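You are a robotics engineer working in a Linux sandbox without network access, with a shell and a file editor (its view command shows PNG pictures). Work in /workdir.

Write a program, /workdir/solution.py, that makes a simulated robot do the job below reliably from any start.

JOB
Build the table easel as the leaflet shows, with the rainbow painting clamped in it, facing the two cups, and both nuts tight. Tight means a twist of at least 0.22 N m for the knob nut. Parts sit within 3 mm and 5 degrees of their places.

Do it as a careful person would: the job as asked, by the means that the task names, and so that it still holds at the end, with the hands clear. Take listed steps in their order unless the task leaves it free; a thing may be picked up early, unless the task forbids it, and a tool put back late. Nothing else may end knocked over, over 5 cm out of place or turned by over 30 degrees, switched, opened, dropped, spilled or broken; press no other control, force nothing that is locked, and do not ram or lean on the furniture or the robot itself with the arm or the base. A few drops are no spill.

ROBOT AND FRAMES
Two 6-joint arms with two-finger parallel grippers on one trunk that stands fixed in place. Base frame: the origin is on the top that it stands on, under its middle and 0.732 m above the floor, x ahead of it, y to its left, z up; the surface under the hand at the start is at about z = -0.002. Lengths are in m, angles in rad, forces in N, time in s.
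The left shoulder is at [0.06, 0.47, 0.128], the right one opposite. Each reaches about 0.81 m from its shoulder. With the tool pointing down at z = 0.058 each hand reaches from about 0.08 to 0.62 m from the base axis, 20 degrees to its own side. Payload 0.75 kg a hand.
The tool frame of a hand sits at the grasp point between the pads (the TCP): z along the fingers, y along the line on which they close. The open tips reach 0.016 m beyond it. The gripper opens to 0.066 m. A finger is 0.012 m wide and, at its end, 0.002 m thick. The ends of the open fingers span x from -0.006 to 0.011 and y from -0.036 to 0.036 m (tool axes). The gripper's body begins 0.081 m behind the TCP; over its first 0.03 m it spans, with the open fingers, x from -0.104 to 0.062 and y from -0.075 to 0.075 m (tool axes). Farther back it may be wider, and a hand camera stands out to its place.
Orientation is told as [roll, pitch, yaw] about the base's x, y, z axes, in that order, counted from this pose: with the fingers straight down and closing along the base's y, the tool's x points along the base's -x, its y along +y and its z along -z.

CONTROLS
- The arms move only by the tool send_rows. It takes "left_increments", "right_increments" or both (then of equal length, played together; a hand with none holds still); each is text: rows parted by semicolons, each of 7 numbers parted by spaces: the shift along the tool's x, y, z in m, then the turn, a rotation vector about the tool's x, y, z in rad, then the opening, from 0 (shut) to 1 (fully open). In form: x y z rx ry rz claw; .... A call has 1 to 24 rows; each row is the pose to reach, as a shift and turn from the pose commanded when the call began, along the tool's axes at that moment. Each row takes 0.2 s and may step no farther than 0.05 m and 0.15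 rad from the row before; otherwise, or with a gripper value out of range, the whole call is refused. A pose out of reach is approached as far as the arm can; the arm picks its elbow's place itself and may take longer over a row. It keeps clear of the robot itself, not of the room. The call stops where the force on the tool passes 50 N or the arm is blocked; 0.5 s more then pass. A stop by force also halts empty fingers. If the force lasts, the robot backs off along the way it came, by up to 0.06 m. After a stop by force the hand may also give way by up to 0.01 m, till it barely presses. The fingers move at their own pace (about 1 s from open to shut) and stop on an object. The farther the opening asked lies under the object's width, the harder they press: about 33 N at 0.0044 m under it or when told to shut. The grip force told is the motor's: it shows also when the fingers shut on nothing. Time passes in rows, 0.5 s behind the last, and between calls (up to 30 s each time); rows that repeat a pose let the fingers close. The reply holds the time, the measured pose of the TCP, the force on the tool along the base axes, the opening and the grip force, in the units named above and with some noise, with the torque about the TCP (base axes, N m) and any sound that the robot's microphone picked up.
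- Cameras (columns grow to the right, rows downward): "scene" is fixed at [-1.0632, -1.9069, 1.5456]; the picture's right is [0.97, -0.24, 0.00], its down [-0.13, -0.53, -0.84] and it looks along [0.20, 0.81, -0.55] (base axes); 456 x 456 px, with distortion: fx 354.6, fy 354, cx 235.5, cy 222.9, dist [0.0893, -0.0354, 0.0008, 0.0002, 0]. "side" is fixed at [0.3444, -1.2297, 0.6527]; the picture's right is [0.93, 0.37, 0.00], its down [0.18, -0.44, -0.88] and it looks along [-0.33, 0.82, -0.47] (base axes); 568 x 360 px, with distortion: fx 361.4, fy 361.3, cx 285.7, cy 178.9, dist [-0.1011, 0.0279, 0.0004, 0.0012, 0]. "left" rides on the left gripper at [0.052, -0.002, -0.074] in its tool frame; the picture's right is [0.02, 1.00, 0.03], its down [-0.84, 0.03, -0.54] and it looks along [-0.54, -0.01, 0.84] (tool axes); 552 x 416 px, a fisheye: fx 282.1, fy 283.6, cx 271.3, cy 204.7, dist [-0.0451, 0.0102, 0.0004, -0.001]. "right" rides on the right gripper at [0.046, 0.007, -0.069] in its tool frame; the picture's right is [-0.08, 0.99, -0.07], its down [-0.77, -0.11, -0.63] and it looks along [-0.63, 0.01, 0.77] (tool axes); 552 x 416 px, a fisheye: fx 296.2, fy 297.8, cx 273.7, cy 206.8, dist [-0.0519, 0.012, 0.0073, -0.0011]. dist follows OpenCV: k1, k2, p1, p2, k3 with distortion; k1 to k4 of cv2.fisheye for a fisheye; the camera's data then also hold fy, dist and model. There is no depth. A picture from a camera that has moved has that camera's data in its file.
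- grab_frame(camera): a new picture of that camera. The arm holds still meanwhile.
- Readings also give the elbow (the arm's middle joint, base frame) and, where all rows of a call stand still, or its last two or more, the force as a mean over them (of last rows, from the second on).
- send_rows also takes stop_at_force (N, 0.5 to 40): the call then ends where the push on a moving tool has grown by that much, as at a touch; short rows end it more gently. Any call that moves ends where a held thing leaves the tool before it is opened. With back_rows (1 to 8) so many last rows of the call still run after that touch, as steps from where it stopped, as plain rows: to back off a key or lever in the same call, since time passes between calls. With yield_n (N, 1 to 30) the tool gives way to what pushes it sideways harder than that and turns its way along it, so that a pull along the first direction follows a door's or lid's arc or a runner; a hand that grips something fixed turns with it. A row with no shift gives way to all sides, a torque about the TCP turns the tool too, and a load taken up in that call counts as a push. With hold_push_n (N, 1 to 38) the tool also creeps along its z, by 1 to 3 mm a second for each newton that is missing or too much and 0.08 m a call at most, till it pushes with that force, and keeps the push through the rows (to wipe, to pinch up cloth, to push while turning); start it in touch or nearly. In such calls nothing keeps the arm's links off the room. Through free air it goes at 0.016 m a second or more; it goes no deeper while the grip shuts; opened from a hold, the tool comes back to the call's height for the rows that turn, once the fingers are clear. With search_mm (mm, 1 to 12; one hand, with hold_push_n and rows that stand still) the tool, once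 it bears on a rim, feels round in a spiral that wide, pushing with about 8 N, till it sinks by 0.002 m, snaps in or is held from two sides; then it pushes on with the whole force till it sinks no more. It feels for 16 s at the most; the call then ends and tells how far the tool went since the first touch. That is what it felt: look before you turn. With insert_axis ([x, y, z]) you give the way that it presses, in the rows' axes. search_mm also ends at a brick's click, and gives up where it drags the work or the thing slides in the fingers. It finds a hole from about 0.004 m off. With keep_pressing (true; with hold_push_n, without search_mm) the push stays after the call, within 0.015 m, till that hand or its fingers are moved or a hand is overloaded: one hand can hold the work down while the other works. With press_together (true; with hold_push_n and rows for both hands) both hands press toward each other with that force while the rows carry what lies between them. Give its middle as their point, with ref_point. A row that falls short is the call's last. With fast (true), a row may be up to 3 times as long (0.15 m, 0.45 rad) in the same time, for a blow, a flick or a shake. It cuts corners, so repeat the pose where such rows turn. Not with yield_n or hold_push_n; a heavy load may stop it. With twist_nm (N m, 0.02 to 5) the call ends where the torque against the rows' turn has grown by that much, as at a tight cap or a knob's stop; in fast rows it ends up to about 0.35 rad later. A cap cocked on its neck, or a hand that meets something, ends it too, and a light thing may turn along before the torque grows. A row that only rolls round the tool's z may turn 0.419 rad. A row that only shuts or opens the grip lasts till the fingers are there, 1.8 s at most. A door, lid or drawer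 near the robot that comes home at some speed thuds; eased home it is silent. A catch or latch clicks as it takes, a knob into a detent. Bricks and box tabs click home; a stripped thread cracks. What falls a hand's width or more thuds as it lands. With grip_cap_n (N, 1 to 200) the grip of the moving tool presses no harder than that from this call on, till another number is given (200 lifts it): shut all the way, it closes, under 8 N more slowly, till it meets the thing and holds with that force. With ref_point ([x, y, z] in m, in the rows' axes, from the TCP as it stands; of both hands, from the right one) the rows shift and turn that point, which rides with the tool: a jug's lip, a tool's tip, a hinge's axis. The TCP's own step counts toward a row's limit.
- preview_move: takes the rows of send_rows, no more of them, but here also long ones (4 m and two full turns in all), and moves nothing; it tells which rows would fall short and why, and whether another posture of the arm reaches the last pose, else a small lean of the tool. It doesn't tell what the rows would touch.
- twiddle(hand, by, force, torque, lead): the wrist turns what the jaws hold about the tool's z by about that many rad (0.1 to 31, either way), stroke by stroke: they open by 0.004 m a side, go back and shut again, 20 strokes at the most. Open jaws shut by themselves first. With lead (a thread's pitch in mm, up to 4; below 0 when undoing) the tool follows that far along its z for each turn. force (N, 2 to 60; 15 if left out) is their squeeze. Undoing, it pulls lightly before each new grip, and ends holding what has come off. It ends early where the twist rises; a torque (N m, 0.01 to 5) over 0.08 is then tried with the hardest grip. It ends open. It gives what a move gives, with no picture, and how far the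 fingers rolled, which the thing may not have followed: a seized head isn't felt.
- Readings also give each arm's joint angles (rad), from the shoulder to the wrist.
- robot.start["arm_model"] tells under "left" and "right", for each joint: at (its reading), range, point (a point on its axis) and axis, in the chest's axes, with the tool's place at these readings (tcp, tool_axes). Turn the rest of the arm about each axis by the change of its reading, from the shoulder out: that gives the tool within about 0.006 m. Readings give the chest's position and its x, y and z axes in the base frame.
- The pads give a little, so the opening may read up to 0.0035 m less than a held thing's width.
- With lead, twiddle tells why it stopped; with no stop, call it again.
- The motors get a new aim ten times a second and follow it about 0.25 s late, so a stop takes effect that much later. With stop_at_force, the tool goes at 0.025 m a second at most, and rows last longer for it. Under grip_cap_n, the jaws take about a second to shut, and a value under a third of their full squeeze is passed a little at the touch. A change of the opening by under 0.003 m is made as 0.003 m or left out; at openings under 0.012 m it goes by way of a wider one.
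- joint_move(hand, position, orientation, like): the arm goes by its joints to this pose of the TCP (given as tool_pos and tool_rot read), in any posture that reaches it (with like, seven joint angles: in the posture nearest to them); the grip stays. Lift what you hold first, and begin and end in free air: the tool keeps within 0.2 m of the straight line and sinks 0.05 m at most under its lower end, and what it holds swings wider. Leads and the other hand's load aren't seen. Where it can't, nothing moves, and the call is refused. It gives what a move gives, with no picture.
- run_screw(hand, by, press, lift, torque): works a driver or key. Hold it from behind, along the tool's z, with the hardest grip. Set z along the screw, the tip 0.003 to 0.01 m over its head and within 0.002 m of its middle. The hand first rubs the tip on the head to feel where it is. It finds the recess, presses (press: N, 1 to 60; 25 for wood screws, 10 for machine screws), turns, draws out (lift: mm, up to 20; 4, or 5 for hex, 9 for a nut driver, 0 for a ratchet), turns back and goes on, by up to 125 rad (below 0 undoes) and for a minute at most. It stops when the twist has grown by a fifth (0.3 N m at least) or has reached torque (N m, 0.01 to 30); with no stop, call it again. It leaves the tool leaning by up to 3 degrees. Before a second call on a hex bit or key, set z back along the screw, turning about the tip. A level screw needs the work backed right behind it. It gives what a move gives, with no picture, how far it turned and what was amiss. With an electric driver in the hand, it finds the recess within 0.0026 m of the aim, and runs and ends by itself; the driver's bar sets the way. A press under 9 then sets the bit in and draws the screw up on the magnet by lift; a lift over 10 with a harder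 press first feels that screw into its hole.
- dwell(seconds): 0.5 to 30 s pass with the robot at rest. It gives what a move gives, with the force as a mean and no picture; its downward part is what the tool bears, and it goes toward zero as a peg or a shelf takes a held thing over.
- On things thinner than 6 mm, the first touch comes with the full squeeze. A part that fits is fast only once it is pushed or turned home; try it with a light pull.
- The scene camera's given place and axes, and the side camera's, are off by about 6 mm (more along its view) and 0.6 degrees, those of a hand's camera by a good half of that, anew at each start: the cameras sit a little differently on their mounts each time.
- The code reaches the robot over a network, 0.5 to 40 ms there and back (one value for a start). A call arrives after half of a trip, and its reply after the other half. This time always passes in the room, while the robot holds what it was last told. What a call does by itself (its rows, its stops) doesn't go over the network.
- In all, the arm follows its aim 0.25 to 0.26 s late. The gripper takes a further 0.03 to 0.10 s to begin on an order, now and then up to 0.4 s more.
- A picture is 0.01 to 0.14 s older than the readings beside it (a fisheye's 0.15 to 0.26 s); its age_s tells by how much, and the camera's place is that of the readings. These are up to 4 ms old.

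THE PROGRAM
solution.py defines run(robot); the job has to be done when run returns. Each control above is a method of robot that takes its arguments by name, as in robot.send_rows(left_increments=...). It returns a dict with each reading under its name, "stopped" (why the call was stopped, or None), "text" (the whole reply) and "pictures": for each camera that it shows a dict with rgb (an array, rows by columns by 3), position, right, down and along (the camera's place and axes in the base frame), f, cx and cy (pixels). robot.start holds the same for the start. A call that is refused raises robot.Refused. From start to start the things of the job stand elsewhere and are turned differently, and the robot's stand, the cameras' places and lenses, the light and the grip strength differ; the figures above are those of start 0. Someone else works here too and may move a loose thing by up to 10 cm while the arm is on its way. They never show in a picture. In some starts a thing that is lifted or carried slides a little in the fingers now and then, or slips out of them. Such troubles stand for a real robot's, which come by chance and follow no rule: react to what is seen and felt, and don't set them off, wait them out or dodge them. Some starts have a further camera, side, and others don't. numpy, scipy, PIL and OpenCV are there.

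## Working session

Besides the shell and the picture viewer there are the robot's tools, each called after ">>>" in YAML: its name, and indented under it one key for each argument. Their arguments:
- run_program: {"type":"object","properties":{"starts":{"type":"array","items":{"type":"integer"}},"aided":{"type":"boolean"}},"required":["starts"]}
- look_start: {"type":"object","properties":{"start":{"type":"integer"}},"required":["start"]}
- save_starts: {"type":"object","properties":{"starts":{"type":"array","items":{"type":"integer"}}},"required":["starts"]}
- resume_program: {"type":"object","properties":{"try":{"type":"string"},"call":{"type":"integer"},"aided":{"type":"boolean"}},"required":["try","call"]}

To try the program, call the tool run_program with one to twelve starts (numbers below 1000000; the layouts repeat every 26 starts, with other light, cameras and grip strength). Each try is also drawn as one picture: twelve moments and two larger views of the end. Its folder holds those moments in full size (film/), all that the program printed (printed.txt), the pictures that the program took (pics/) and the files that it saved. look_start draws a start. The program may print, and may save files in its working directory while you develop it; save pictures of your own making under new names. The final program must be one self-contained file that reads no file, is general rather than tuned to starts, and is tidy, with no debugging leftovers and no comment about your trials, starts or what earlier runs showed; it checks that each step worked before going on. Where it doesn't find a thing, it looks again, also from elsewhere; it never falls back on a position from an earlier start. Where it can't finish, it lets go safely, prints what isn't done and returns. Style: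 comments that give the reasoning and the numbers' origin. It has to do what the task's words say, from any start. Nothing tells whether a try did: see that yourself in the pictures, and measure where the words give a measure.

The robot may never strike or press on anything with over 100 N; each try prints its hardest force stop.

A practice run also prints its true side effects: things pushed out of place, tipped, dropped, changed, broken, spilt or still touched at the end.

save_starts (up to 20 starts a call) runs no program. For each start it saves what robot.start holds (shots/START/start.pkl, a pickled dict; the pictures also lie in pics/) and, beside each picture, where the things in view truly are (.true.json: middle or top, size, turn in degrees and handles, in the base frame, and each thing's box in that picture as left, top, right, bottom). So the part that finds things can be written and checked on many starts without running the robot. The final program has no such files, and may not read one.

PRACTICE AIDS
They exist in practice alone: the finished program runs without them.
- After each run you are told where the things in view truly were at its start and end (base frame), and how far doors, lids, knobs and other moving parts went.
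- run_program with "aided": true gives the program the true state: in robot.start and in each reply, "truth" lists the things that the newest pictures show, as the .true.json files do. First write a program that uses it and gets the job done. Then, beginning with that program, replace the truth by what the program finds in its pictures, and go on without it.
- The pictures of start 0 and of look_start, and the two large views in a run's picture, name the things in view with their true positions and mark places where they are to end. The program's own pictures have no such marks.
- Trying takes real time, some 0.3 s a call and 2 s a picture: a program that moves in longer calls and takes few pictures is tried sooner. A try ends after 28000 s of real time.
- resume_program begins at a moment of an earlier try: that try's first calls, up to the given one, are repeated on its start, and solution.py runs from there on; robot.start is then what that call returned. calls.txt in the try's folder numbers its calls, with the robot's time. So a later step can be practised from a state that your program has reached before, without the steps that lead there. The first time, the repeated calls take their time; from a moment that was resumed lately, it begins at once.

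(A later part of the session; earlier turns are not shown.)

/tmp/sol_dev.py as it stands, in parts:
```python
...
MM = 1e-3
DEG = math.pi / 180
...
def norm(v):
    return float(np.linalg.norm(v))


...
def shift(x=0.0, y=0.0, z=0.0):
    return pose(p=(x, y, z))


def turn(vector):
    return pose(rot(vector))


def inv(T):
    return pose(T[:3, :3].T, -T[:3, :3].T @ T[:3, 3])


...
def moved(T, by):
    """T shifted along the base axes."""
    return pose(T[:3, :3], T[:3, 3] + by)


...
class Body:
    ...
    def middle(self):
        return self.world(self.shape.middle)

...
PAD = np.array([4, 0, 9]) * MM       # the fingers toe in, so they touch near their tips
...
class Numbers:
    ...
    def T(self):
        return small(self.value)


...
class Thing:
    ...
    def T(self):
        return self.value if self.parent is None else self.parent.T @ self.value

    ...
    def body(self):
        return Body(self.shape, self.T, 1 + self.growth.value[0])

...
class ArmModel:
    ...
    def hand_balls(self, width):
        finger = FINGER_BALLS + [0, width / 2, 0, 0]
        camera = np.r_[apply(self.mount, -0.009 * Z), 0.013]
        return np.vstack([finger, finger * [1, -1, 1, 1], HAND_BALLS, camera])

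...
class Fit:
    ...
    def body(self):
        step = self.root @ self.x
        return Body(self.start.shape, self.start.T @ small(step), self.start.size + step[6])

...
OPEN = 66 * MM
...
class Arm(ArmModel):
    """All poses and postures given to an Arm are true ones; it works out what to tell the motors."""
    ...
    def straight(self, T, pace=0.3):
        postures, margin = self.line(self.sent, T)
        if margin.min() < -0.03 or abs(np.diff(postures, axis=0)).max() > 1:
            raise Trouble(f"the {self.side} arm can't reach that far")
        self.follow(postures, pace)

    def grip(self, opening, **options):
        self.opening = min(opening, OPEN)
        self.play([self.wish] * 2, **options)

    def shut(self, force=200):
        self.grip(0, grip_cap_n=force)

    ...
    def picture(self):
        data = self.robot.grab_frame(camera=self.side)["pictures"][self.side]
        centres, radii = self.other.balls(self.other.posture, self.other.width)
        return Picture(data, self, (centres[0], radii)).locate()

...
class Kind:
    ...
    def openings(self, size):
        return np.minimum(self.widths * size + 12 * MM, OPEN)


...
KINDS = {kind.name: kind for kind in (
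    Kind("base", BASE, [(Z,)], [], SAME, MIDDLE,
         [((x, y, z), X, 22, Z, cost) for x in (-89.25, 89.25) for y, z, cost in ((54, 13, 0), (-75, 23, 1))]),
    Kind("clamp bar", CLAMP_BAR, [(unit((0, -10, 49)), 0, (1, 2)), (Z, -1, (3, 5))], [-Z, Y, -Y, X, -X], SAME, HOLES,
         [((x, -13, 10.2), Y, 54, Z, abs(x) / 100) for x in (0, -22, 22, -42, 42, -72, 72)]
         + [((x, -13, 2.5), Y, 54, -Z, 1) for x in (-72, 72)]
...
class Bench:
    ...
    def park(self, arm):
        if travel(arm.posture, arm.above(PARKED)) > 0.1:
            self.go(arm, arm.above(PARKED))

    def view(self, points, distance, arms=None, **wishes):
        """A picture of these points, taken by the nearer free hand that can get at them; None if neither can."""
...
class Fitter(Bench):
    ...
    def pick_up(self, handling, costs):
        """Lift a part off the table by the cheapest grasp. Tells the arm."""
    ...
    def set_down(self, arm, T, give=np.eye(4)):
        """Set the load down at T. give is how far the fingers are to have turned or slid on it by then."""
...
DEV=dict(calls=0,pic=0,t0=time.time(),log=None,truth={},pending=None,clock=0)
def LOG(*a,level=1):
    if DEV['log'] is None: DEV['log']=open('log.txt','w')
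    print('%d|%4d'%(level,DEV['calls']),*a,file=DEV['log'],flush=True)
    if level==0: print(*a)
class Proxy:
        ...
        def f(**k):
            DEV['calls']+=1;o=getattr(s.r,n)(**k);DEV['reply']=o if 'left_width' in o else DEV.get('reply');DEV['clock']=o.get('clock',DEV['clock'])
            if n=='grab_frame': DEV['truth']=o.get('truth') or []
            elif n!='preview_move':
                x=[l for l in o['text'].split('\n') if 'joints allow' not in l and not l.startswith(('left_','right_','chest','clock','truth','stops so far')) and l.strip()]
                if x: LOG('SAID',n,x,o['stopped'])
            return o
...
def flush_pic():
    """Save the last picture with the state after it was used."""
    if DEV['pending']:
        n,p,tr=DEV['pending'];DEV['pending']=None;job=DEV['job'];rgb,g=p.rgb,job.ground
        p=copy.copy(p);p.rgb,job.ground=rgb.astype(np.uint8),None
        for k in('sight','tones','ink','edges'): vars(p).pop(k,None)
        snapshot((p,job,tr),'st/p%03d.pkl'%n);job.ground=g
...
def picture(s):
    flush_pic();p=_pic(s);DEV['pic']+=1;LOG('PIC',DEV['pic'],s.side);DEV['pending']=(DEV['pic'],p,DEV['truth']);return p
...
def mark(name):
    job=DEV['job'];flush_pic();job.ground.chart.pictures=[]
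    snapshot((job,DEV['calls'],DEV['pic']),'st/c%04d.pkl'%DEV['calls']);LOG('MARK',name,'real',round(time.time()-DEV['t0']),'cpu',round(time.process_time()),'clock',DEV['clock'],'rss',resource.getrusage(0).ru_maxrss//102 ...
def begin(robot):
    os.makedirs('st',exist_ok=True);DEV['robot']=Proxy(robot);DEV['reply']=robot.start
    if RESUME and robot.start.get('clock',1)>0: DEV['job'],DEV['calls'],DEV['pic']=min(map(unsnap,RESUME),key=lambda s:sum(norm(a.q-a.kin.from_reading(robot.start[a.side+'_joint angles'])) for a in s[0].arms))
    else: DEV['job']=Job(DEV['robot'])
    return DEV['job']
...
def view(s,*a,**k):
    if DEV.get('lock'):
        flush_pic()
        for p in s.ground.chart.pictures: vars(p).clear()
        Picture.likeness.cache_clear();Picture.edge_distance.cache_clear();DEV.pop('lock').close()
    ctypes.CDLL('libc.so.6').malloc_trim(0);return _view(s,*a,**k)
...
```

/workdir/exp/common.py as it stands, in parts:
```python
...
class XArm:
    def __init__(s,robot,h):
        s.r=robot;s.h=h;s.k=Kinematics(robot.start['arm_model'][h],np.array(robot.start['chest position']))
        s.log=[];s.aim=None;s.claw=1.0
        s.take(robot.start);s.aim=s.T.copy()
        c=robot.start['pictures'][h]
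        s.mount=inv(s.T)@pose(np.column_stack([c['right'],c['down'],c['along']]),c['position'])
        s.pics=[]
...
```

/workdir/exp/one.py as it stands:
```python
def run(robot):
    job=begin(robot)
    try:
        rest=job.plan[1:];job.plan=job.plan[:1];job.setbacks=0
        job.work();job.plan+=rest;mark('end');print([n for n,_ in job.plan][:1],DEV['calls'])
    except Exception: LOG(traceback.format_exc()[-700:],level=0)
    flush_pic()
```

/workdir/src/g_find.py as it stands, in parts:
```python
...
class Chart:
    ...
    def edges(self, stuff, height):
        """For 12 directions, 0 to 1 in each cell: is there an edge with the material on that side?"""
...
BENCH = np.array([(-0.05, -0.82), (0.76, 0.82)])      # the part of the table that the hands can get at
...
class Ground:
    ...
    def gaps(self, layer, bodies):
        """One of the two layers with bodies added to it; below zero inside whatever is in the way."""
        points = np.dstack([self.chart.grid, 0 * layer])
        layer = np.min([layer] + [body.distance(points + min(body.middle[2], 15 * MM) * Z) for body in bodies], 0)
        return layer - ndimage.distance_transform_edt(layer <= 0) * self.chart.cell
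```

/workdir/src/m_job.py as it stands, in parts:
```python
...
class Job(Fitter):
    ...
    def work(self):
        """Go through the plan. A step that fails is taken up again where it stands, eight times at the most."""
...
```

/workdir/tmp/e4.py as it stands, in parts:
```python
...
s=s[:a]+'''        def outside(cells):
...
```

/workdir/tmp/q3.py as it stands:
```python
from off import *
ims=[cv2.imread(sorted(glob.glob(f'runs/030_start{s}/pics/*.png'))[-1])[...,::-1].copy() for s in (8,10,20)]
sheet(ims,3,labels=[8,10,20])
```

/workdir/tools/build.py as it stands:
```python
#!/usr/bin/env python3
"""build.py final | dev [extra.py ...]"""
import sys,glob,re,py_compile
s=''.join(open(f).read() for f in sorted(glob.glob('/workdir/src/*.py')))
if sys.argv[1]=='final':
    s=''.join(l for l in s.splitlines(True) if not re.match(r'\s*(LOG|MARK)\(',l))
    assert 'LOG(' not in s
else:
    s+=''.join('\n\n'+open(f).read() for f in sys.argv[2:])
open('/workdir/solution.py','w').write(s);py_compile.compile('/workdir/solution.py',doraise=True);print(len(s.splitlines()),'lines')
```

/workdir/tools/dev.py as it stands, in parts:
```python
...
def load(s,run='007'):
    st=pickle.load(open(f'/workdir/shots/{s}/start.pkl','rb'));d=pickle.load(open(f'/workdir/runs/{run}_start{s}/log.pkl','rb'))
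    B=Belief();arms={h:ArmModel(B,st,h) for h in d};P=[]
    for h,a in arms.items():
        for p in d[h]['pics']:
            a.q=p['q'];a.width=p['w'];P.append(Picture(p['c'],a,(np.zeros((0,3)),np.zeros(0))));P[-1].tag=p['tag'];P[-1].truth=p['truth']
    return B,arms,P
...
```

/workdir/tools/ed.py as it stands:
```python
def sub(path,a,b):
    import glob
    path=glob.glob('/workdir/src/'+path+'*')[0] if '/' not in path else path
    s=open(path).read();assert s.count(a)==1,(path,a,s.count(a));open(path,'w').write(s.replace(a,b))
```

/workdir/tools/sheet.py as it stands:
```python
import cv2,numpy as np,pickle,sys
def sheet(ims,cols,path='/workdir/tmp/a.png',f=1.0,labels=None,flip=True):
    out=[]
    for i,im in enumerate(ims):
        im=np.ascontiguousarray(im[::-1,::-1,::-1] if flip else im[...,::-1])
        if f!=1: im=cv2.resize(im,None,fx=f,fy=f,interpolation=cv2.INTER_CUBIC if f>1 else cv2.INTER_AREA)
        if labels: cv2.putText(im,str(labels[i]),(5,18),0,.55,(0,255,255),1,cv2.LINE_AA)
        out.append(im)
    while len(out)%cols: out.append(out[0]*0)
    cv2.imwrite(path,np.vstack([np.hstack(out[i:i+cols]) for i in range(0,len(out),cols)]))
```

View /workdir/runs/069_start305/film.png

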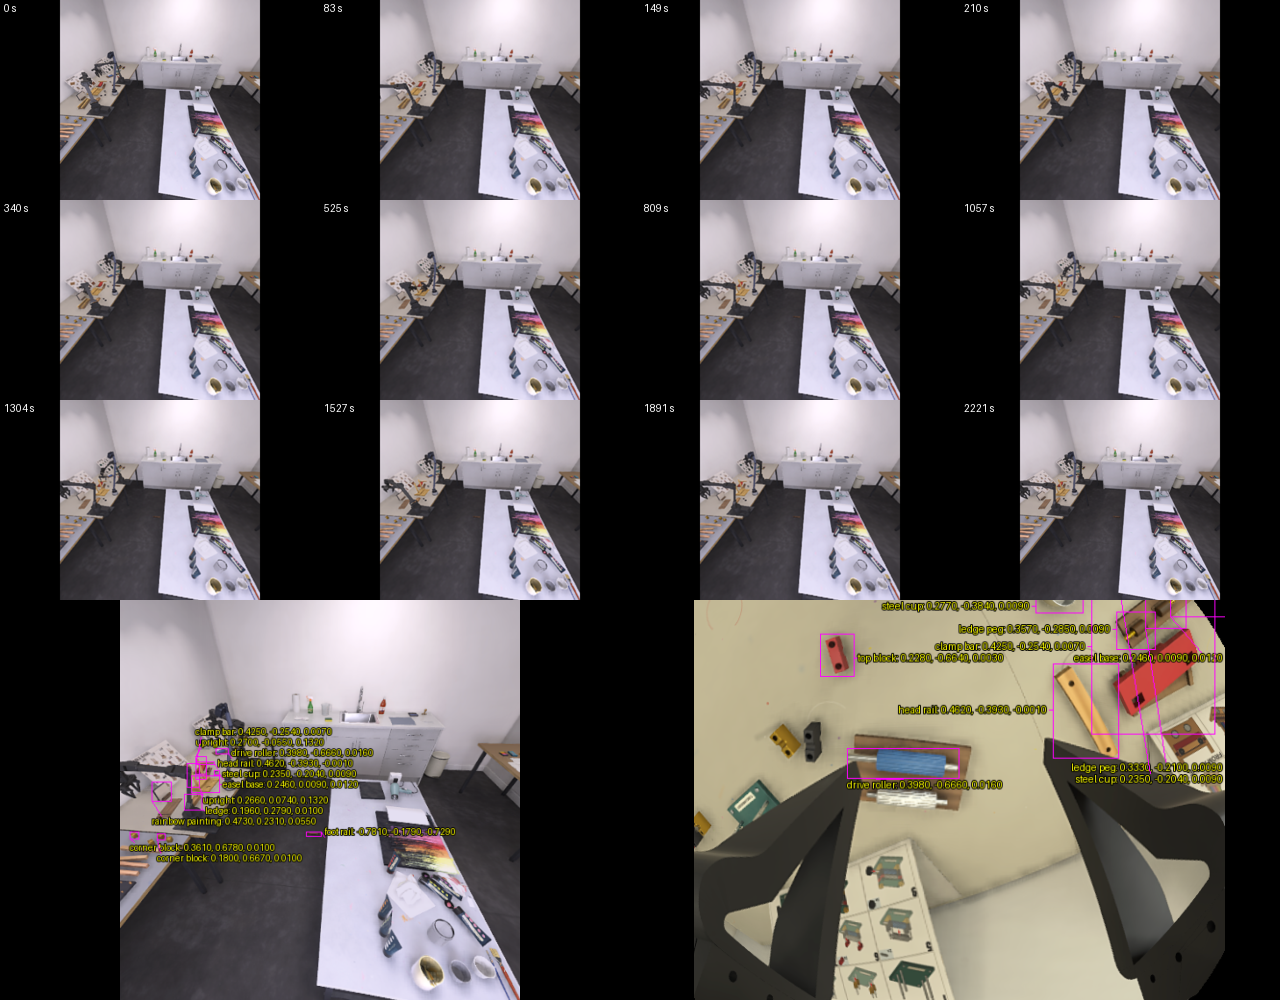

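```bash
cd /workdir && cat > tools/pp.py <<'EOF'
"""pp.py RUN from to [cols] [f] : contact sheet of a run's own pictures (by index) with camera places"""
import sys,glob,json,cv2,numpy as np
r=sorted(glob.glob(f'/workdir/runs/{sys.argv[1]}*'))[-1];fs=sorted(glob.glob(r+'/pics/*.png'),key=lambda f:int(f.split('/')[-1].split('_')[0]))
a,b=int(sys.argv[2]),int(sys.argv[3]);cols=int(sys.argv[4]) if len(sys.argv)>4 else 6;f=float(sys.argv[5]) if len(sys.argv)>5 else .5
ims=[]
for i,p in list(enumerate(fs))[a:b]:
    im=cv2.resize(cv2.imread(p)[::-1,::-1],None,fx=f,fy=f,interpolation=cv2.INTER_AREA);j=json.load(open(p[:-4]+'.json'))
    cv2.putText(im,'%d %s %s'%(i,p.split('_')[-1][0],' '.join('%d'%(v*1e3) for v in j.get('position',[]))),(3,14),0,.45,(0,255,255),1,cv2.LINE_AA);ims.append(im)
ims+=[ims[0]*0]*(-len(ims)%cols)
cv2.imwrite('/workdir/tmp/a.png',np.vstack([np.hstack(ims[k:k+cols]) for k in range(0,len(ims),cols)]))
EOF
ls runs/069_start305/pics | sed -n '1,6p'; awk '{ if ($4=="grab_frame") n++; if ($4=="joint_move") print $0, "after pic", n}' runs/069_start305/calls.txt | head; cat runs/069_start305/pics/$(ls runs/069_start305/pics | sed -n 101p) | head -c 600
```

```text
000_left.json
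000_left.png
000_right.json
000_right.png
000_scene.json
000_scene.png
1 0.8 s joint_move after pic 
3 5.2 s joint_move after pic 
659 594.3 s joint_move after pic 69
{"position": [0.0417, -0.6478, 0.2234], "right": [-0.1604, 0.9445, 0.2866], "down": [0.7705, -0.0616, 0.6345], "along": [0.617, 0.3226, -0.7179], "f": 304.5, "cx": 259.4, "cy": 206.8, "fy": 306.1, "dist": [-0.051, 0.0196, 0.0027, -0.0003], "model": "fisheye", "age_s": 0.181}
```

```bash
cd /workdir && grep -v preview runs/069_start305/calls.txt | awk '$1>=400 && $1<=664' | tail -32 | tr '\n' ';'; tools/py tools/pp.py 069_start305 67 76 3 0.8
```

```text
644 570.2 s send_rows;645 574.0 s send_rows;646 577.7 s send_rows;647 577.7 s grab_frame;648 577.8 s grab_frame;649 579.0 s send_rows;650 580.1 s send_rows;651 581.2 s send_rows;652 582.2 s send_rows;653 583.3 s send_rows;654 585.2 s send_rows;655 585.2 s grab_frame;656 590.6 s send_rows;657 591.6 s send_rows;658 593.5 s send_rows;659 594.3 s joint_move;660 598.9 s send_rows;661 603.1 s send_rows;662 603.1 s grab_frame;663 606.9 s send_rows;664 609.6 s send_rows;
```

View /workdir/tmp/a.png

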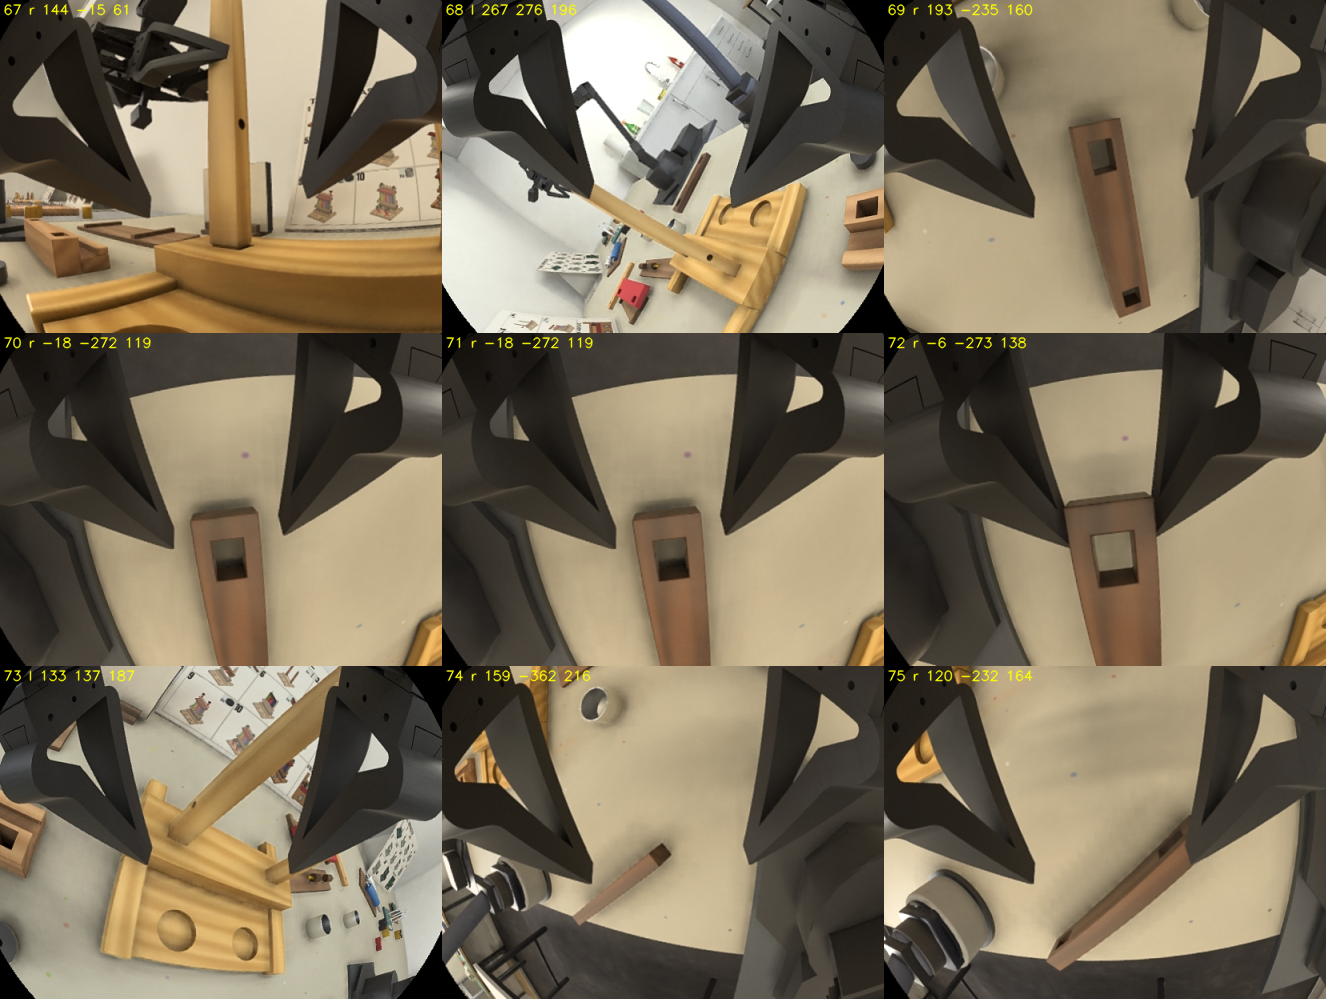

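```bash
cd /workdir && grep -n "BENCH" src/*.py | cut -c1-170; tools/py tools/pp.py 069_start305 76 112 6 0.45
```

```text
src/g_find.py:146:BENCH = np.array([(-0.05, -0.82), (0.76, 0.82)])      # the part of the table that the hands can get at
src/g_find.py:192:        self.chart = Chart([], *BENCH, 5 * MM)
src/k_look.py:113:    def detect(self, part, pictures, low=BENCH[0], high=BENCH[1], least=0.56, charted=None):
src/k_look.py:117:            chart = Chart(pictures[:count], np.maximum(low - rim, BENCH[0]), np.minimum(high + rim, BENCH[1]))
src/k_look.py:139:        candidates = [c for picture in pictures for c in Chart([picture], *BENCH, 6 * MM).candidates(rest, 1, 2)]
```

View /workdir/tmp/a.png

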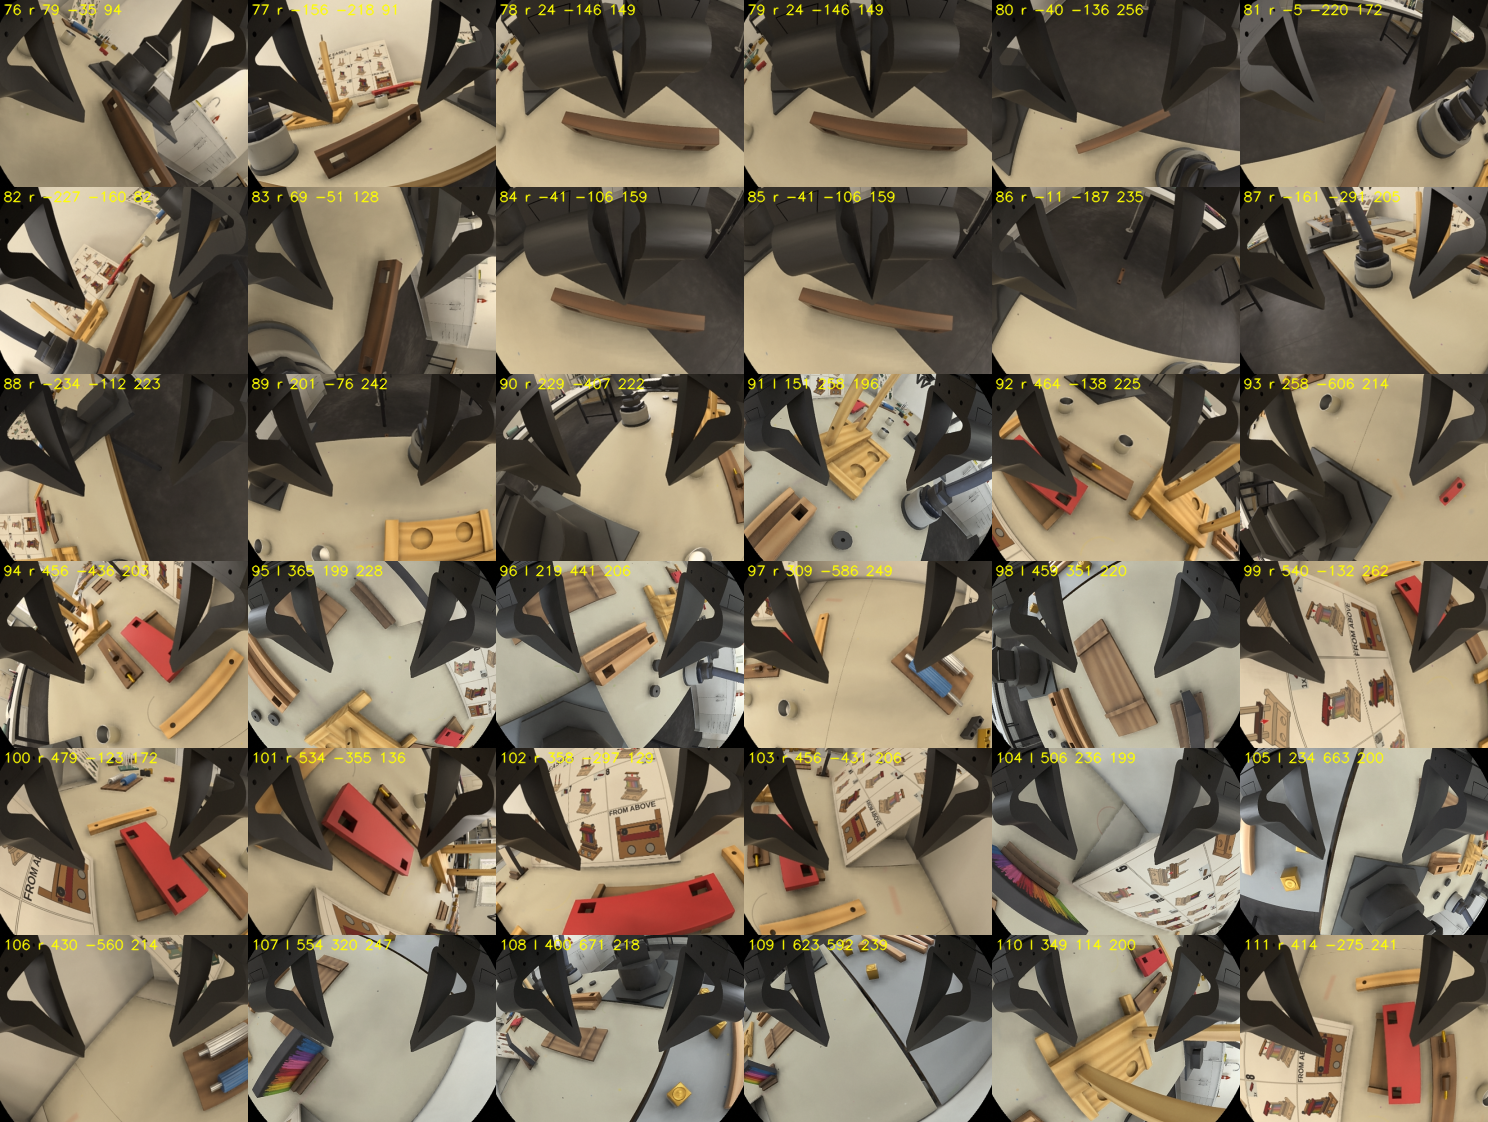

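```bash
cd /workdir && cp -r src tmp/src_069 && cat > tmp/e8.py <<'EOF'
from ed import sub
sub('l_','''        self.park(arm.other)
        # It may have swung or slid so that it can't be laid flat. Then the table turns it back, or it drops a little.
        part, pad = arm.load, shift(*PAD)
        gives = [pad @ turn(a * DEG * self.setbacks * Y) @ shift(z=-3 * MM * self.setbacks) @ inv(pad)
                 for a in (0, -6, 6)]
        holds''','''        # It may have swung or slid so that it can't be laid flat. Then the table turns it back, or it drops a little.
        self.lay(arm, np.outer([0, -6, 6], self.setbacks * DEG * Y), 3 * MM * self.setbacks)

    def tip_over(self, arm):
        """Let the load fall onto another side: past 27 degrees, a rail no longer stands on its narrow one."""
        part = arm.load
        self.lay(arm, np.outer([-45, 45], DEG * X), 18 * MM)
        part.tumbled = True

    def lay(self, arm, turns, short):
        """Set the load down on a free spot, with the hand tilted by one of these turns and that much farther back."""
        self.park(arm.other)
        part, pad = arm.load, shift(*PAD)
        gives = [pad @ turn(by) @ shift(z=-short) @ inv(pad) for by in turns]
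        holds''')
sub('l_','np.tile([0, 2, 2], len(holds))','np.tile(2 * turns.any(1), len(holds))')
sub('l_','''                self.set_down(self.pick_up(handling, by_table), spot)
            else:''','''                self.set_down(self.pick_up(handling, by_table), spot)
            elif np.isfinite(here.min()) and part.rests != kind.rests:
                self.tip_over(self.pick_up(handling, here))
            else:''')
sub('l_','''        order = np.argsort(0.15 * nudge + shove + 2 * knock + 0.1 * into[-1] + abs(out - 0.35) + 0.3 * length
                           + (np.hypot(*end.T) < 40 * MM))''','''        astray = off_the_middle(body.middle[:2] + np.array([0 * end, bend, end]))
        order = np.argsort(0.15 * nudge + shove + 2 * knock + 0.1 * into[-1] + abs(out - 0.35) + 0.3 * length
                           + 2 * astray[-1].sum(1) + (np.hypot(*end.T) < 40 * MM))
        order = order[(astray <= astray[0]).all((0, 2))[order]]''')
sub('j_','''(abs(chart.grid - [0.3, 0]) < [0.25, 0.5]).all(2)]''','''~off_the_middle(chart.grid).any(2)]''')
sub('j_','arm.hand_balls(OPEN)','arm.hand_balls(self.openings.max())')
sub('j_','''def withdrawal(T):''','''def off_the_middle(places):
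    """How far in x and y these places lie beyond the stretch that is a hand's width from the table's edges."""
    return np.maximum(abs(places - [0.3, 0]) - [0.25, 0.5], 0)


def withdrawal(T):''')
sub('i_','''        if reaching_in:
            gaps[:, :small] = 1
''','''        if reaching_in:
            gaps[:, :small] = 1
        elif len(self.load):      # a load isn't carried out over the floor
            gaps[:, 0] = np.minimum(gaps[:, 0], centres[:, :len(self.load), 0].min(1) - BENCH[0, 0])
''')
EOF
tools/py tmp/e8.py; awk 'length>120 && !/LOG\(/ {print FILENAME": "FNR": "length}' src/*.py; cat runs/069_start305/pics/000_left.json | head -c 80; echo; cat > exp/j12.py <<'EOF'
# full job; some parts are let fall on the way to their seats
_carry,_follow=Fitter.carry,Arm.follow
def carry(s,arm,seat):
    if arm.load.name in DEV['drops']: DEV['drops'].remove(arm.load.name);DEV['drop']=True
    return _carry(s,arm,seat)
def follow(s,postures,pace=1.0):
    if DEV.get('drop') and s.load and pace==.7:
        DEV['drop']=False;ends=[s.wish,*postures];t=DEV['rng'].uniform(0.05,0.6)*(len(ends)-1);k=int(t)
        _follow(s,ends[1:k+1]+[ends[k]+(t-k)*(ends[k+1]-ends[k])],pace);LOG('DROP',s.load.name,s.load.body.middle*1e3)
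        s.grip(OPEN);s.shut()
    return _follow(s,postures,pace)
Fitter.carry,Arm.follow=carry,follow
_print=print
def print(*a,**k):
    if 'file' in k or 'slipped' not in str(a): _print(*a,**k)
def run(robot):
    eye=np.array(robot.start['pictures']['left']['position']);DEV['rng']=np.random.default_rng(int(abs(eye).sum()*1e5))
    DEV['drops']=[] if norm(eye-EYE305)<3e-4 else list(DEV['rng'].permutation(list(KINDS)[1:])[:5])
    job=begin(robot)
    try:
        job.work();mark('end');print([n for n,_ in job.plan][:1],DEV['calls'])
    except Exception: LOG(traceback.format_exc()[-500:],level=0)
    flush_pic()
EOF
python3 -c "
import json;print('EYE305=',json.load(open('/workdir/runs/069_start305/pics/000_left.json'))['position'])" >> exp/j12.py; tail -1 exp/j12.py; sed -n '/^class Rest/,/^class Chart/p' src/g_find.py
```

```text
{"position": [0.2825, 0.1014, 0.2838], "right": [-0.0891, 0.9946, 0.0533], "down
EYE305= [0.2825, 0.1014, 0.2838]
class Rest:
    """A way for a shape to lie: which of its axes is up, and the mm between it and the table.

    rough says how unsure that is (mm of height, degrees of tilt); turns is how often its outline
    repeats in a full turn (0: it is round).
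    """

    def __init__(self, shape, up=Z, lift=0, rough=(0.3, 0.3), turns=1):
        self.shape, self.rough, self.turns = shape, rough, turns
        self.R = frame(up, X if abs(up[0]) < 0.9 else Z).T
        self.lift = lift * MM - ((shape.corners - shape.middle) @ self.R[2]).min()
        # Its edges as seen from straight above: place, inward direction and material.
        tops = shape.faces @ self.R[2] > 0.05
        k = np.flatnonzero(tops.sum(1) == 1)
        inward = -unit(shape.faces[k, tops[k].argmin(1)] @ self.R.T * [1, 1, 0])
        to = shape.points[k] + 0.6 * MM * inward @ self.R - 99 * self.R[2]
        depth, stuff, _, _ = shape.cast(99 * self.R[2], unit(to))
        shown = abs(depth - np.linalg.norm(to, axis=1)) < 4 * MM
        points, inward = (shape.points[k][shown] - shape.middle) @ self.R.T, inward[shown]
        J = np.c_[inward[:, :2], np.cross(points, inward)[:, 2] / shape.radius]
        share = np.sqrt(np.einsum("ni,ij,nj->n", J, np.linalg.inv(J.T @ J + np.eye(3)), J))
        k = np.searchsorted(np.cumsum(share) / share.sum(), (np.arange(48) + 0.5) / 48)
        self.points, self.stuff, self.ways = points[k], stuff[shown][k], np.arctan2(inward[k, 1], inward[k, 0])

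    def at(self, xy, yaw, size):
        R = rot(yaw * Z) @ self.R
        return pose(R, np.r_[xy, self.lift * size] - R @ self.shape.middle * size)

    def put(self, thing, T, mm, degrees):
        doubt = (mm, mm, self.rough[0]), (self.rough[1], self.rough[1], degrees if self.turns else 0.1)
        thing.put(T, spread(*doubt, thing.level(T)))


class Chart:
```

```bash
cd /workdir; python3 tools/build.py dev tools/hooks.py exp/j12.py
```

```text
3000 lines
```

>>> run_program:
  starts: [305,307,308,309,310,311,312]
  aided: true

```text
start 305: the simulator could not run this start; take another

start 307: the simulator could not run this start; take another

start 308: the simulator could not run this start; take another

start 309: the simulator could not run this start; take another

start 310: the simulator could not run this start; take another

start 311: the simulator could not run this start; take another

start 312: the simulator could not run this start; take another
```

```bash
cd /workdir; ls -d runs/07*; ls -la runs/070_start305 2>/dev/null | head; for d in runs/070*; do tail -2 $d/log.txt | cut -c1-150; done; free -m; df -h . /tmp | tail -2; ps aux --sort=-rss | head -5 | cut -c1-150
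```

```text
runs/070_start305
runs/070_start307
runs/070_start308
runs/070_start309
runs/070_start310
runs/070_start311
runs/070_start312
total 252
drwxr-xr-x   5 agent agent   4096 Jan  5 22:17 .
drwxr-xr-x 203 agent agent   4096 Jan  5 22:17 ..
drwxr-xr-x   2 agent agent  36864 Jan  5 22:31 .link
-rw-r--r--   1 agent agent  31422 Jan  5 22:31 log.txt
drwxr-xr-x   2 agent agent   4096 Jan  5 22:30 pics
-rw-r--r--   1 agent agent      0 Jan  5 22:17 printed.txt
-rw-r--r--   1 agent agent 160667 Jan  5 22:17 solution.py
drwxr-xr-x   2 agent agent   4096 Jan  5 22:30 st
2| 536   glide 3.7 [ 0.7  0.6 -0.5  5.6 -3.2  0.2] [1.4, -2.4, 6.4]
1| 536 short [-0.02  0.99  6.48]
1| 378 fetch upright direct 1.3663206451621512 by table 7.258379428637572 here 0.6644262960482662 finish 0.11080848070518257
1| 378 take left upright [  0.     3.31 100.  ] [ 0.   -0.97 -0.26] [ 0.    0.26 -0.97]
2| 600   fit peg 0.7 26 0.85 0.8
1| 600 insert miss 0.4 2.0 doubt 0.77
2|1637   fit peg 5 44 0.68 0.3
2|1637   fit peg 8 42 0.63 0.1
2| 680 base cand 0.41 [223. -26.  18.] -91 0.14
1| 680 MARK peg real 836 cpu 138 clock 726.8 rss 631
2| 817   fit nut 0.1 70 0.98 1.3
2| 817   fit cup 0.1 40 0.95 0.3
1| 854 TROUBLE the painting slipped out of the left hand
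1| 856 MARK fit the painting real 835 cpu 166 clock 1060.5 rss 677
               total        used        free      shared  buff/cache   available
Mem:            3983         344        2195          13        1694        3638
Swap:              0           0           0
/dev/vda        252G  6.1G   76G   8% /
/dev/vda        252G  6.1G   76G   8% /
USER       PID %CPU %MEM    VSZ   RSS TTY      STAT START   TIME COMMAND
root         1  1.0  0.3  65764 13468 ?        S<Ll 20:52   1:01 /process_api --firecracker-init --addr 0.0.0.0:2024 --max-ws-buffer-size 32768 --bloc
agent     7381  0.0  0.1   5788  4696 ?        Ss   21:06   0:00 bash /dev/fd/3
agent     8762  0.0  0.1   7112  4220 ?        R    22:31   0:00 ps aux --sort=-rss
```

```bash
cd /workdir; for r in 305 307 308 309 310 311 312; do echo == $r; grep -E "DROP|TROUBLE|identified| drag |stand up|by table inf" runs/070_start$r/log.txt | sed -E 's/([0-9]\.[0-9]{2})[0-9]{4,}/\1/g' | cut -c1-140; done
```

```text
== 305
1| 113 identified nut True [132.57 111.13   7.25] [0. 0. 1.] [([0.137, 0.111, 0.0], 89.0, 0), ([0.073, 0.22, 0.0], -130.0, 0)]
== 307
1| 123 DROP upright [271.05 253.28 182.27]
1| 125 TROUBLE the upright slipped out of the left hand
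1| 138 identified upright True [244.08 252.92   5.18] [ 0.04  1.   -0.  ] [([0.238, 0.251, 0.001], 179.0, 90), ([0.329, 0.357, 0.019], -146.
1| 144 fetch upright direct inf by table inf here inf finish 0.11
1| 200 drag left upright [-16.97 -18.36   0.   -16.16  -8.08   0.    -7.94  41.94   0.  ] [ 0.09  0.15 -0.98]
1| 228 identified upright True [240.69 293.06   6.93] [-0.03  1.   -0.  ] [([0.234, 0.291, 0.001], 179.0, 90), ([0.329, 0.357, 0.019], -146.
1| 293 TROUBLE the fingers didn't close on the upright
1| 353 identified upright True [416.31  58.23   7.52] [-0.01  1.   -0.  ] [([0.409, 0.056, 0.001], 7.0, 90), ([0.208, -0.054, 0.128], -94.0,
1| 365 TROUBLE the fingers didn't close on the upright
1| 378 identified upright True [415.41  58.7    7.67] [-0.01  1.   -0.  ] [([0.409, 0.056, 0.001], 7.0, 90), ([0.208, -0.054, 0.128], -94.0,
== 308
1| 129 DROP upright [290.14 355.77 270.48]
1| 131 TROUBLE the upright slipped out of the left hand
1| 144 identified upright True [216.92 357.07  18.31] [ 0.17  0.99 -0.  ] [([0.321, 0.302, 0.02], -27.0, 90), ([0.22, 0.352, 0.011], 15.0, 9
1| 421 DROP foot rail [ 435.82 -434.02  186.91]
1| 423 TROUBLE the foot rail slipped out of the right hand
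1| 438 identified foot rail True [ 434.91 -435.8     8.31] [-0.   -0.01  1.  ] [([0.438, -0.44, 0.002], -132.0, 0)]
== 309
1|1431 DROP peg [196.27 261.25  50.18]
1|1433 TROUBLE the peg slipped out of the left hand
1|1447 identified peg True [164.03 270.43   7.48] [ 1. -0. -0.] [([0.123, 0.321, 0.013], -174.0, 90), ([0.161, 0.271, 0.005], 7.0, 90), ([0.
1|1522 identified peg True [127.83 320.81  15.72] [ 1. -0.  0.] [([0.125, 0.321, 0.013], 6.0, 90), ([0.133, 0.242, 0.002], -84.0, 0)]
1|1560 TROUBLE the fingers didn't close on the peg
1|1575 identified peg True [129.11 321.39  15.95] [ 1.  0. -0.] [([0.126, 0.321, 0.013], 6.0, 90), ([0.134, 0.242, 0.002], -84.0, 0)]
== 310
1| 675 TROUBLE the fingers didn't close on the peg
== 311
1| 132 DROP upright [181.47 239.94 284.87]
1| 134 TROUBLE the upright slipped out of the left hand
1| 148 identified upright True [134.43 108.6   18.45] [ 1.    0.   -0.03] [([0.278, 0.338, 0.021], -39.0, 90), ([0.139, 0.108, 0.011], -86.0
1| 358 DROP foot rail [ 228.27 -291.86  169.31]
1| 360 TROUBLE the foot rail slipped out of the right hand
1| 376 identified foot rail True [ 236.88 -293.43   15.19] [0.08 0.02 1.  ] [([0.239, -0.293, 0.009], -24.0, 5)]
1| 801 DROP peg [123.25 122.89 207.02]
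1| 803 TROUBLE the peg slipped out of the right hand
== 312
1| 623 DROP peg [ 75.12  99.37 243.8 ]
1| 625 TROUBLE the peg slipped out of the right hand
1| 640 identified peg True [ 66.86 104.08   7.43] [ 1. -0. -0.] [([0.068, 0.106, 0.006], 47.0, 90), ([0.217, 0.328, 0.003], -78.0, 0)]
1| 852 DROP painting [234.35 188.41 330.21]
1| 854 TROUBLE the painting slipped out of the left hand
```

```bash
cd /workdir && grep -B12 "didn't close" runs/070_start307/log.txt | grep -v "  fit" | cut -c1-140; for r in 309 310; do grep -B22 "didn't close" runs/070_start$r/log.txt | grep -E "take|glide|gone" | cut -c1-140; done; ls runs/070_start312/st/c* runs/070_start307/st/c*
```

```text
1| 281 take right upright [  0.     4.06 100.  ] [ 0.   -0.87 -0.5 ] [ 0.    0.5  -0.87]
1| 286 PIC 55 right
2| 286   run_up 0 [10.1 23.6 10.1 23.6]
1| 288 settle 2 0.5 0.4
1| 289 PIC 56 right
2| 290   glide 8.2 [-0.4  2.2 -6.7  0.3  2.9  0. ] [-9.0, -11.6, 0.1]
2| 291   glide 16.2 [ -0.7   4.7 -14.   -0.6   0.1  -0.1] [-8.2, -11.2, 0.6]
2| 292   glide 24.2 [  1.2   6.9 -18.9   9.2  -8.   -0.8] [-3.8, -3.8, 2.4]
2| 293   glide 26.2 [  0.5   8.  -17.8  12.  -10.5  -0. ] [0.0, -0.9, 1.7]
1| 293 gone [  1.44   0.29  11.21  12.   -10.47  -0.05] width 31.9
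1| 293 TROUBLE the fingers didn't close on the upright
--
1| 357 PIC 69 left
2| 357   run_up 1 [ 3.7 21.3 10.7 28.2]
1| 359 settle 2 0.4 0.3
1| 360 PIC 70 left
2| 361   glide 7.9 [ 0.1  1.8 -6.9 -1.9  2.4  0.5] [8.9, -11.5, 0.5]
2| 362   glide 15.9 [  0.    2.  -13.9  -4.1  -0.1   0.8] [8.0, -9.3, 0.3]
2| 363   glide 23.9 [  0.9   1.5 -16.6  -9.   -7.1   1.1] [5.2, -4.8, 0.9]
2| 364   glide 25.9 [  1.    2.1 -17.7  -6.9  -8.9   4.2] [3.4, -2.9, 2.0]
2| 365   glide 27.9 [  0.1   2.5 -18.5  -5.   -4.9   4.6] [2.3, -1.9, 1.8]
1| 365 gone [ 0.76 -1.39 11.24 -5.   -4.9   4.65] width 31.9
1| 365 TROUBLE the fingers didn't close on the upright
1|1550 take left peg [  6.26   0.   -13.  ] [-0.87  0.    0.5 ] [0.5  0.   0.87]
2|1556   glide 7.9 [ 0.7  2.3 -8.4  3.4 -2.1  4. ] [0.4, -0.9, 1.7]
2|1557   glide 15.9 [  0.5   3.8 -16.    3.5  -1.8   1.4] [-0.4, -0.4, 2.8]
2|1558   glide 23.9 [ -0.3   6.  -23.5   3.1  -0.6   0.9] [0.9, -1.8, 2.5]
2|1559   glide 29.6 [ -0.8   7.  -29.6   1.7   1.   -0.8] [-0.2, -1.2, 1.6]
1|1560 gone [ 0.35  1.06 -1.99  1.99  0.25  0.26] width 18.0
1| 663 take left peg [  4.2   0.  -13. ] [-1.  0. -0.] [-0.  0.  1.]
2| 671   glide 8.1 [ 0.4 -0.6 -7.4 -3.3 -2.8  2. ] [0.8, -0.4, 2.7]
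2| 672   glide 16.1 [  0.3  -0.1 -15.7   1.3  -1.    1.3] [0.2, -0.2, 2.8]
2| 673   glide 24.1 [  0.4  -0.3 -23.3  -0.5  -1.9   1.2] [0.4, -1.8, 2.4]
2| 674   glide 30.8 [ -0.2   0.4 -30.6  -0.   -0.7   1.8] [-0.3, -0.8, 2.7]
1| 675 gone [-0.21  0.37 -0.64 -0.03 -0.71  1.76] width 18.1
runs/070_start307/st/c0000.pkl
runs/070_start307/st/c0063.pkl
runs/070_start307/st/c0108.pkl
runs/070_start307/st/c0127.pkl
runs/070_start307/st/c0130.pkl
runs/070_start307/st/c0295.pkl
runs/070_start307/st/c0300.pkl
runs/070_start307/st/c0341.pkl
runs/070_start307/st/c0367.pkl
runs/070_start307/st/c0370.pkl
runs/070_start312/st/c0000.pkl
runs/070_start312/st/c0063.pkl
runs/070_start312/st/c0108.pkl
runs/070_start312/st/c0168.pkl
runs/070_start312/st/c0218.pkl
runs/070_start312/st/c0550.pkl
runs/070_start312/st/c0627.pkl
runs/070_start312/st/c0631.pkl
runs/070_start312/st/c0684.pkl
runs/070_start312/st/c0763.pkl
runs/070_start312/st/c0836.pkl
runs/070_start312/st/c0856.pkl
```

```bash
cd /workdir && tools/py tools/off.py 070_start307 54,56,66,67,68,70 "f=0.95,cols=3"; grep -A12 "PIC 56" runs/070_start307/log.txt | grep "fit upr"; grep -A12 "PIC 70" runs/070_start307/log.txt | grep "fit upr"
```

```text
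2| 289   fit upright 0.1 215 0.89 1.5
2| 360   fit upright 0.1 196 0.94 0.5
2| 370   fit upright 0.1 187 0.97 1.3
```

View /workdir/tmp/a.png

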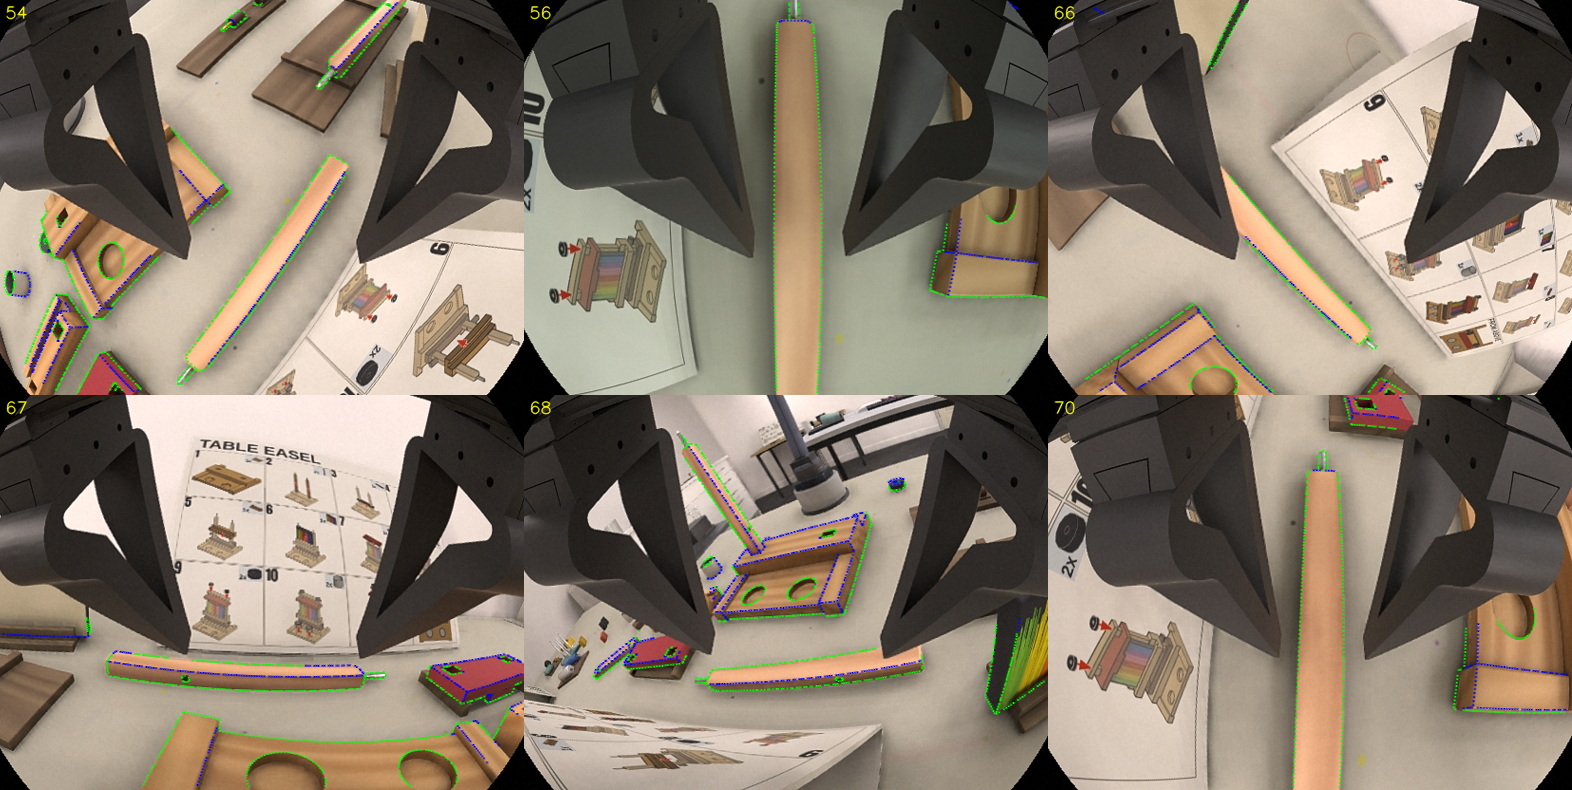

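```bash
cd /workdir && cat > exp/j13.py <<'EOF'
_reach=Fitter.reach
def reach(s,arm,part,*a,**k):
    short=_reach(s,arm,part,*a,**k);LOG('short',short*1e3,arm.q,(arm.order(arm.wish)-arm.q)*1e3,arm.lead*1e3,arm.trim*1e3,level=0)
    if short>.006:
        arm.picture();arm.load=part;s.view(arm.T[:3,3]+.014*np.vstack([np.eye(3),-np.eye(3)]),.1,elevation=(5,40));arm.load=None
        for i in range(3):
            arm.straight(moved(arm.sent,-.003*Z),.1);LOG(arm.T[:3,3]*1e3,DEV['reply'][arm.side+'_contact_force'],(arm.order(arm.wish)-arm.q)*1e3,level=0)
        arm.picture();arm.other.picture();raise KeyError
    return short
Fitter.reach=reach
EOF
cat exp/one.py >> exp/j13.py; tools/res "070_start307:341" exp/j13.py; ls runs/070_start307
```

```text
2996 lines
log.txt
pics
printed.txt
solution.py
st
```

>>> resume_program:
  try: "070_start307"
  call: 341
  aided: true

```text
refused: try: one of 068_start222, 068_start242, 068_start224, 068_start223, 068_start220, 068_start219, 068_start174, 069_start305, 069_start303, 069_start304, 069_start301, 069_start302
```

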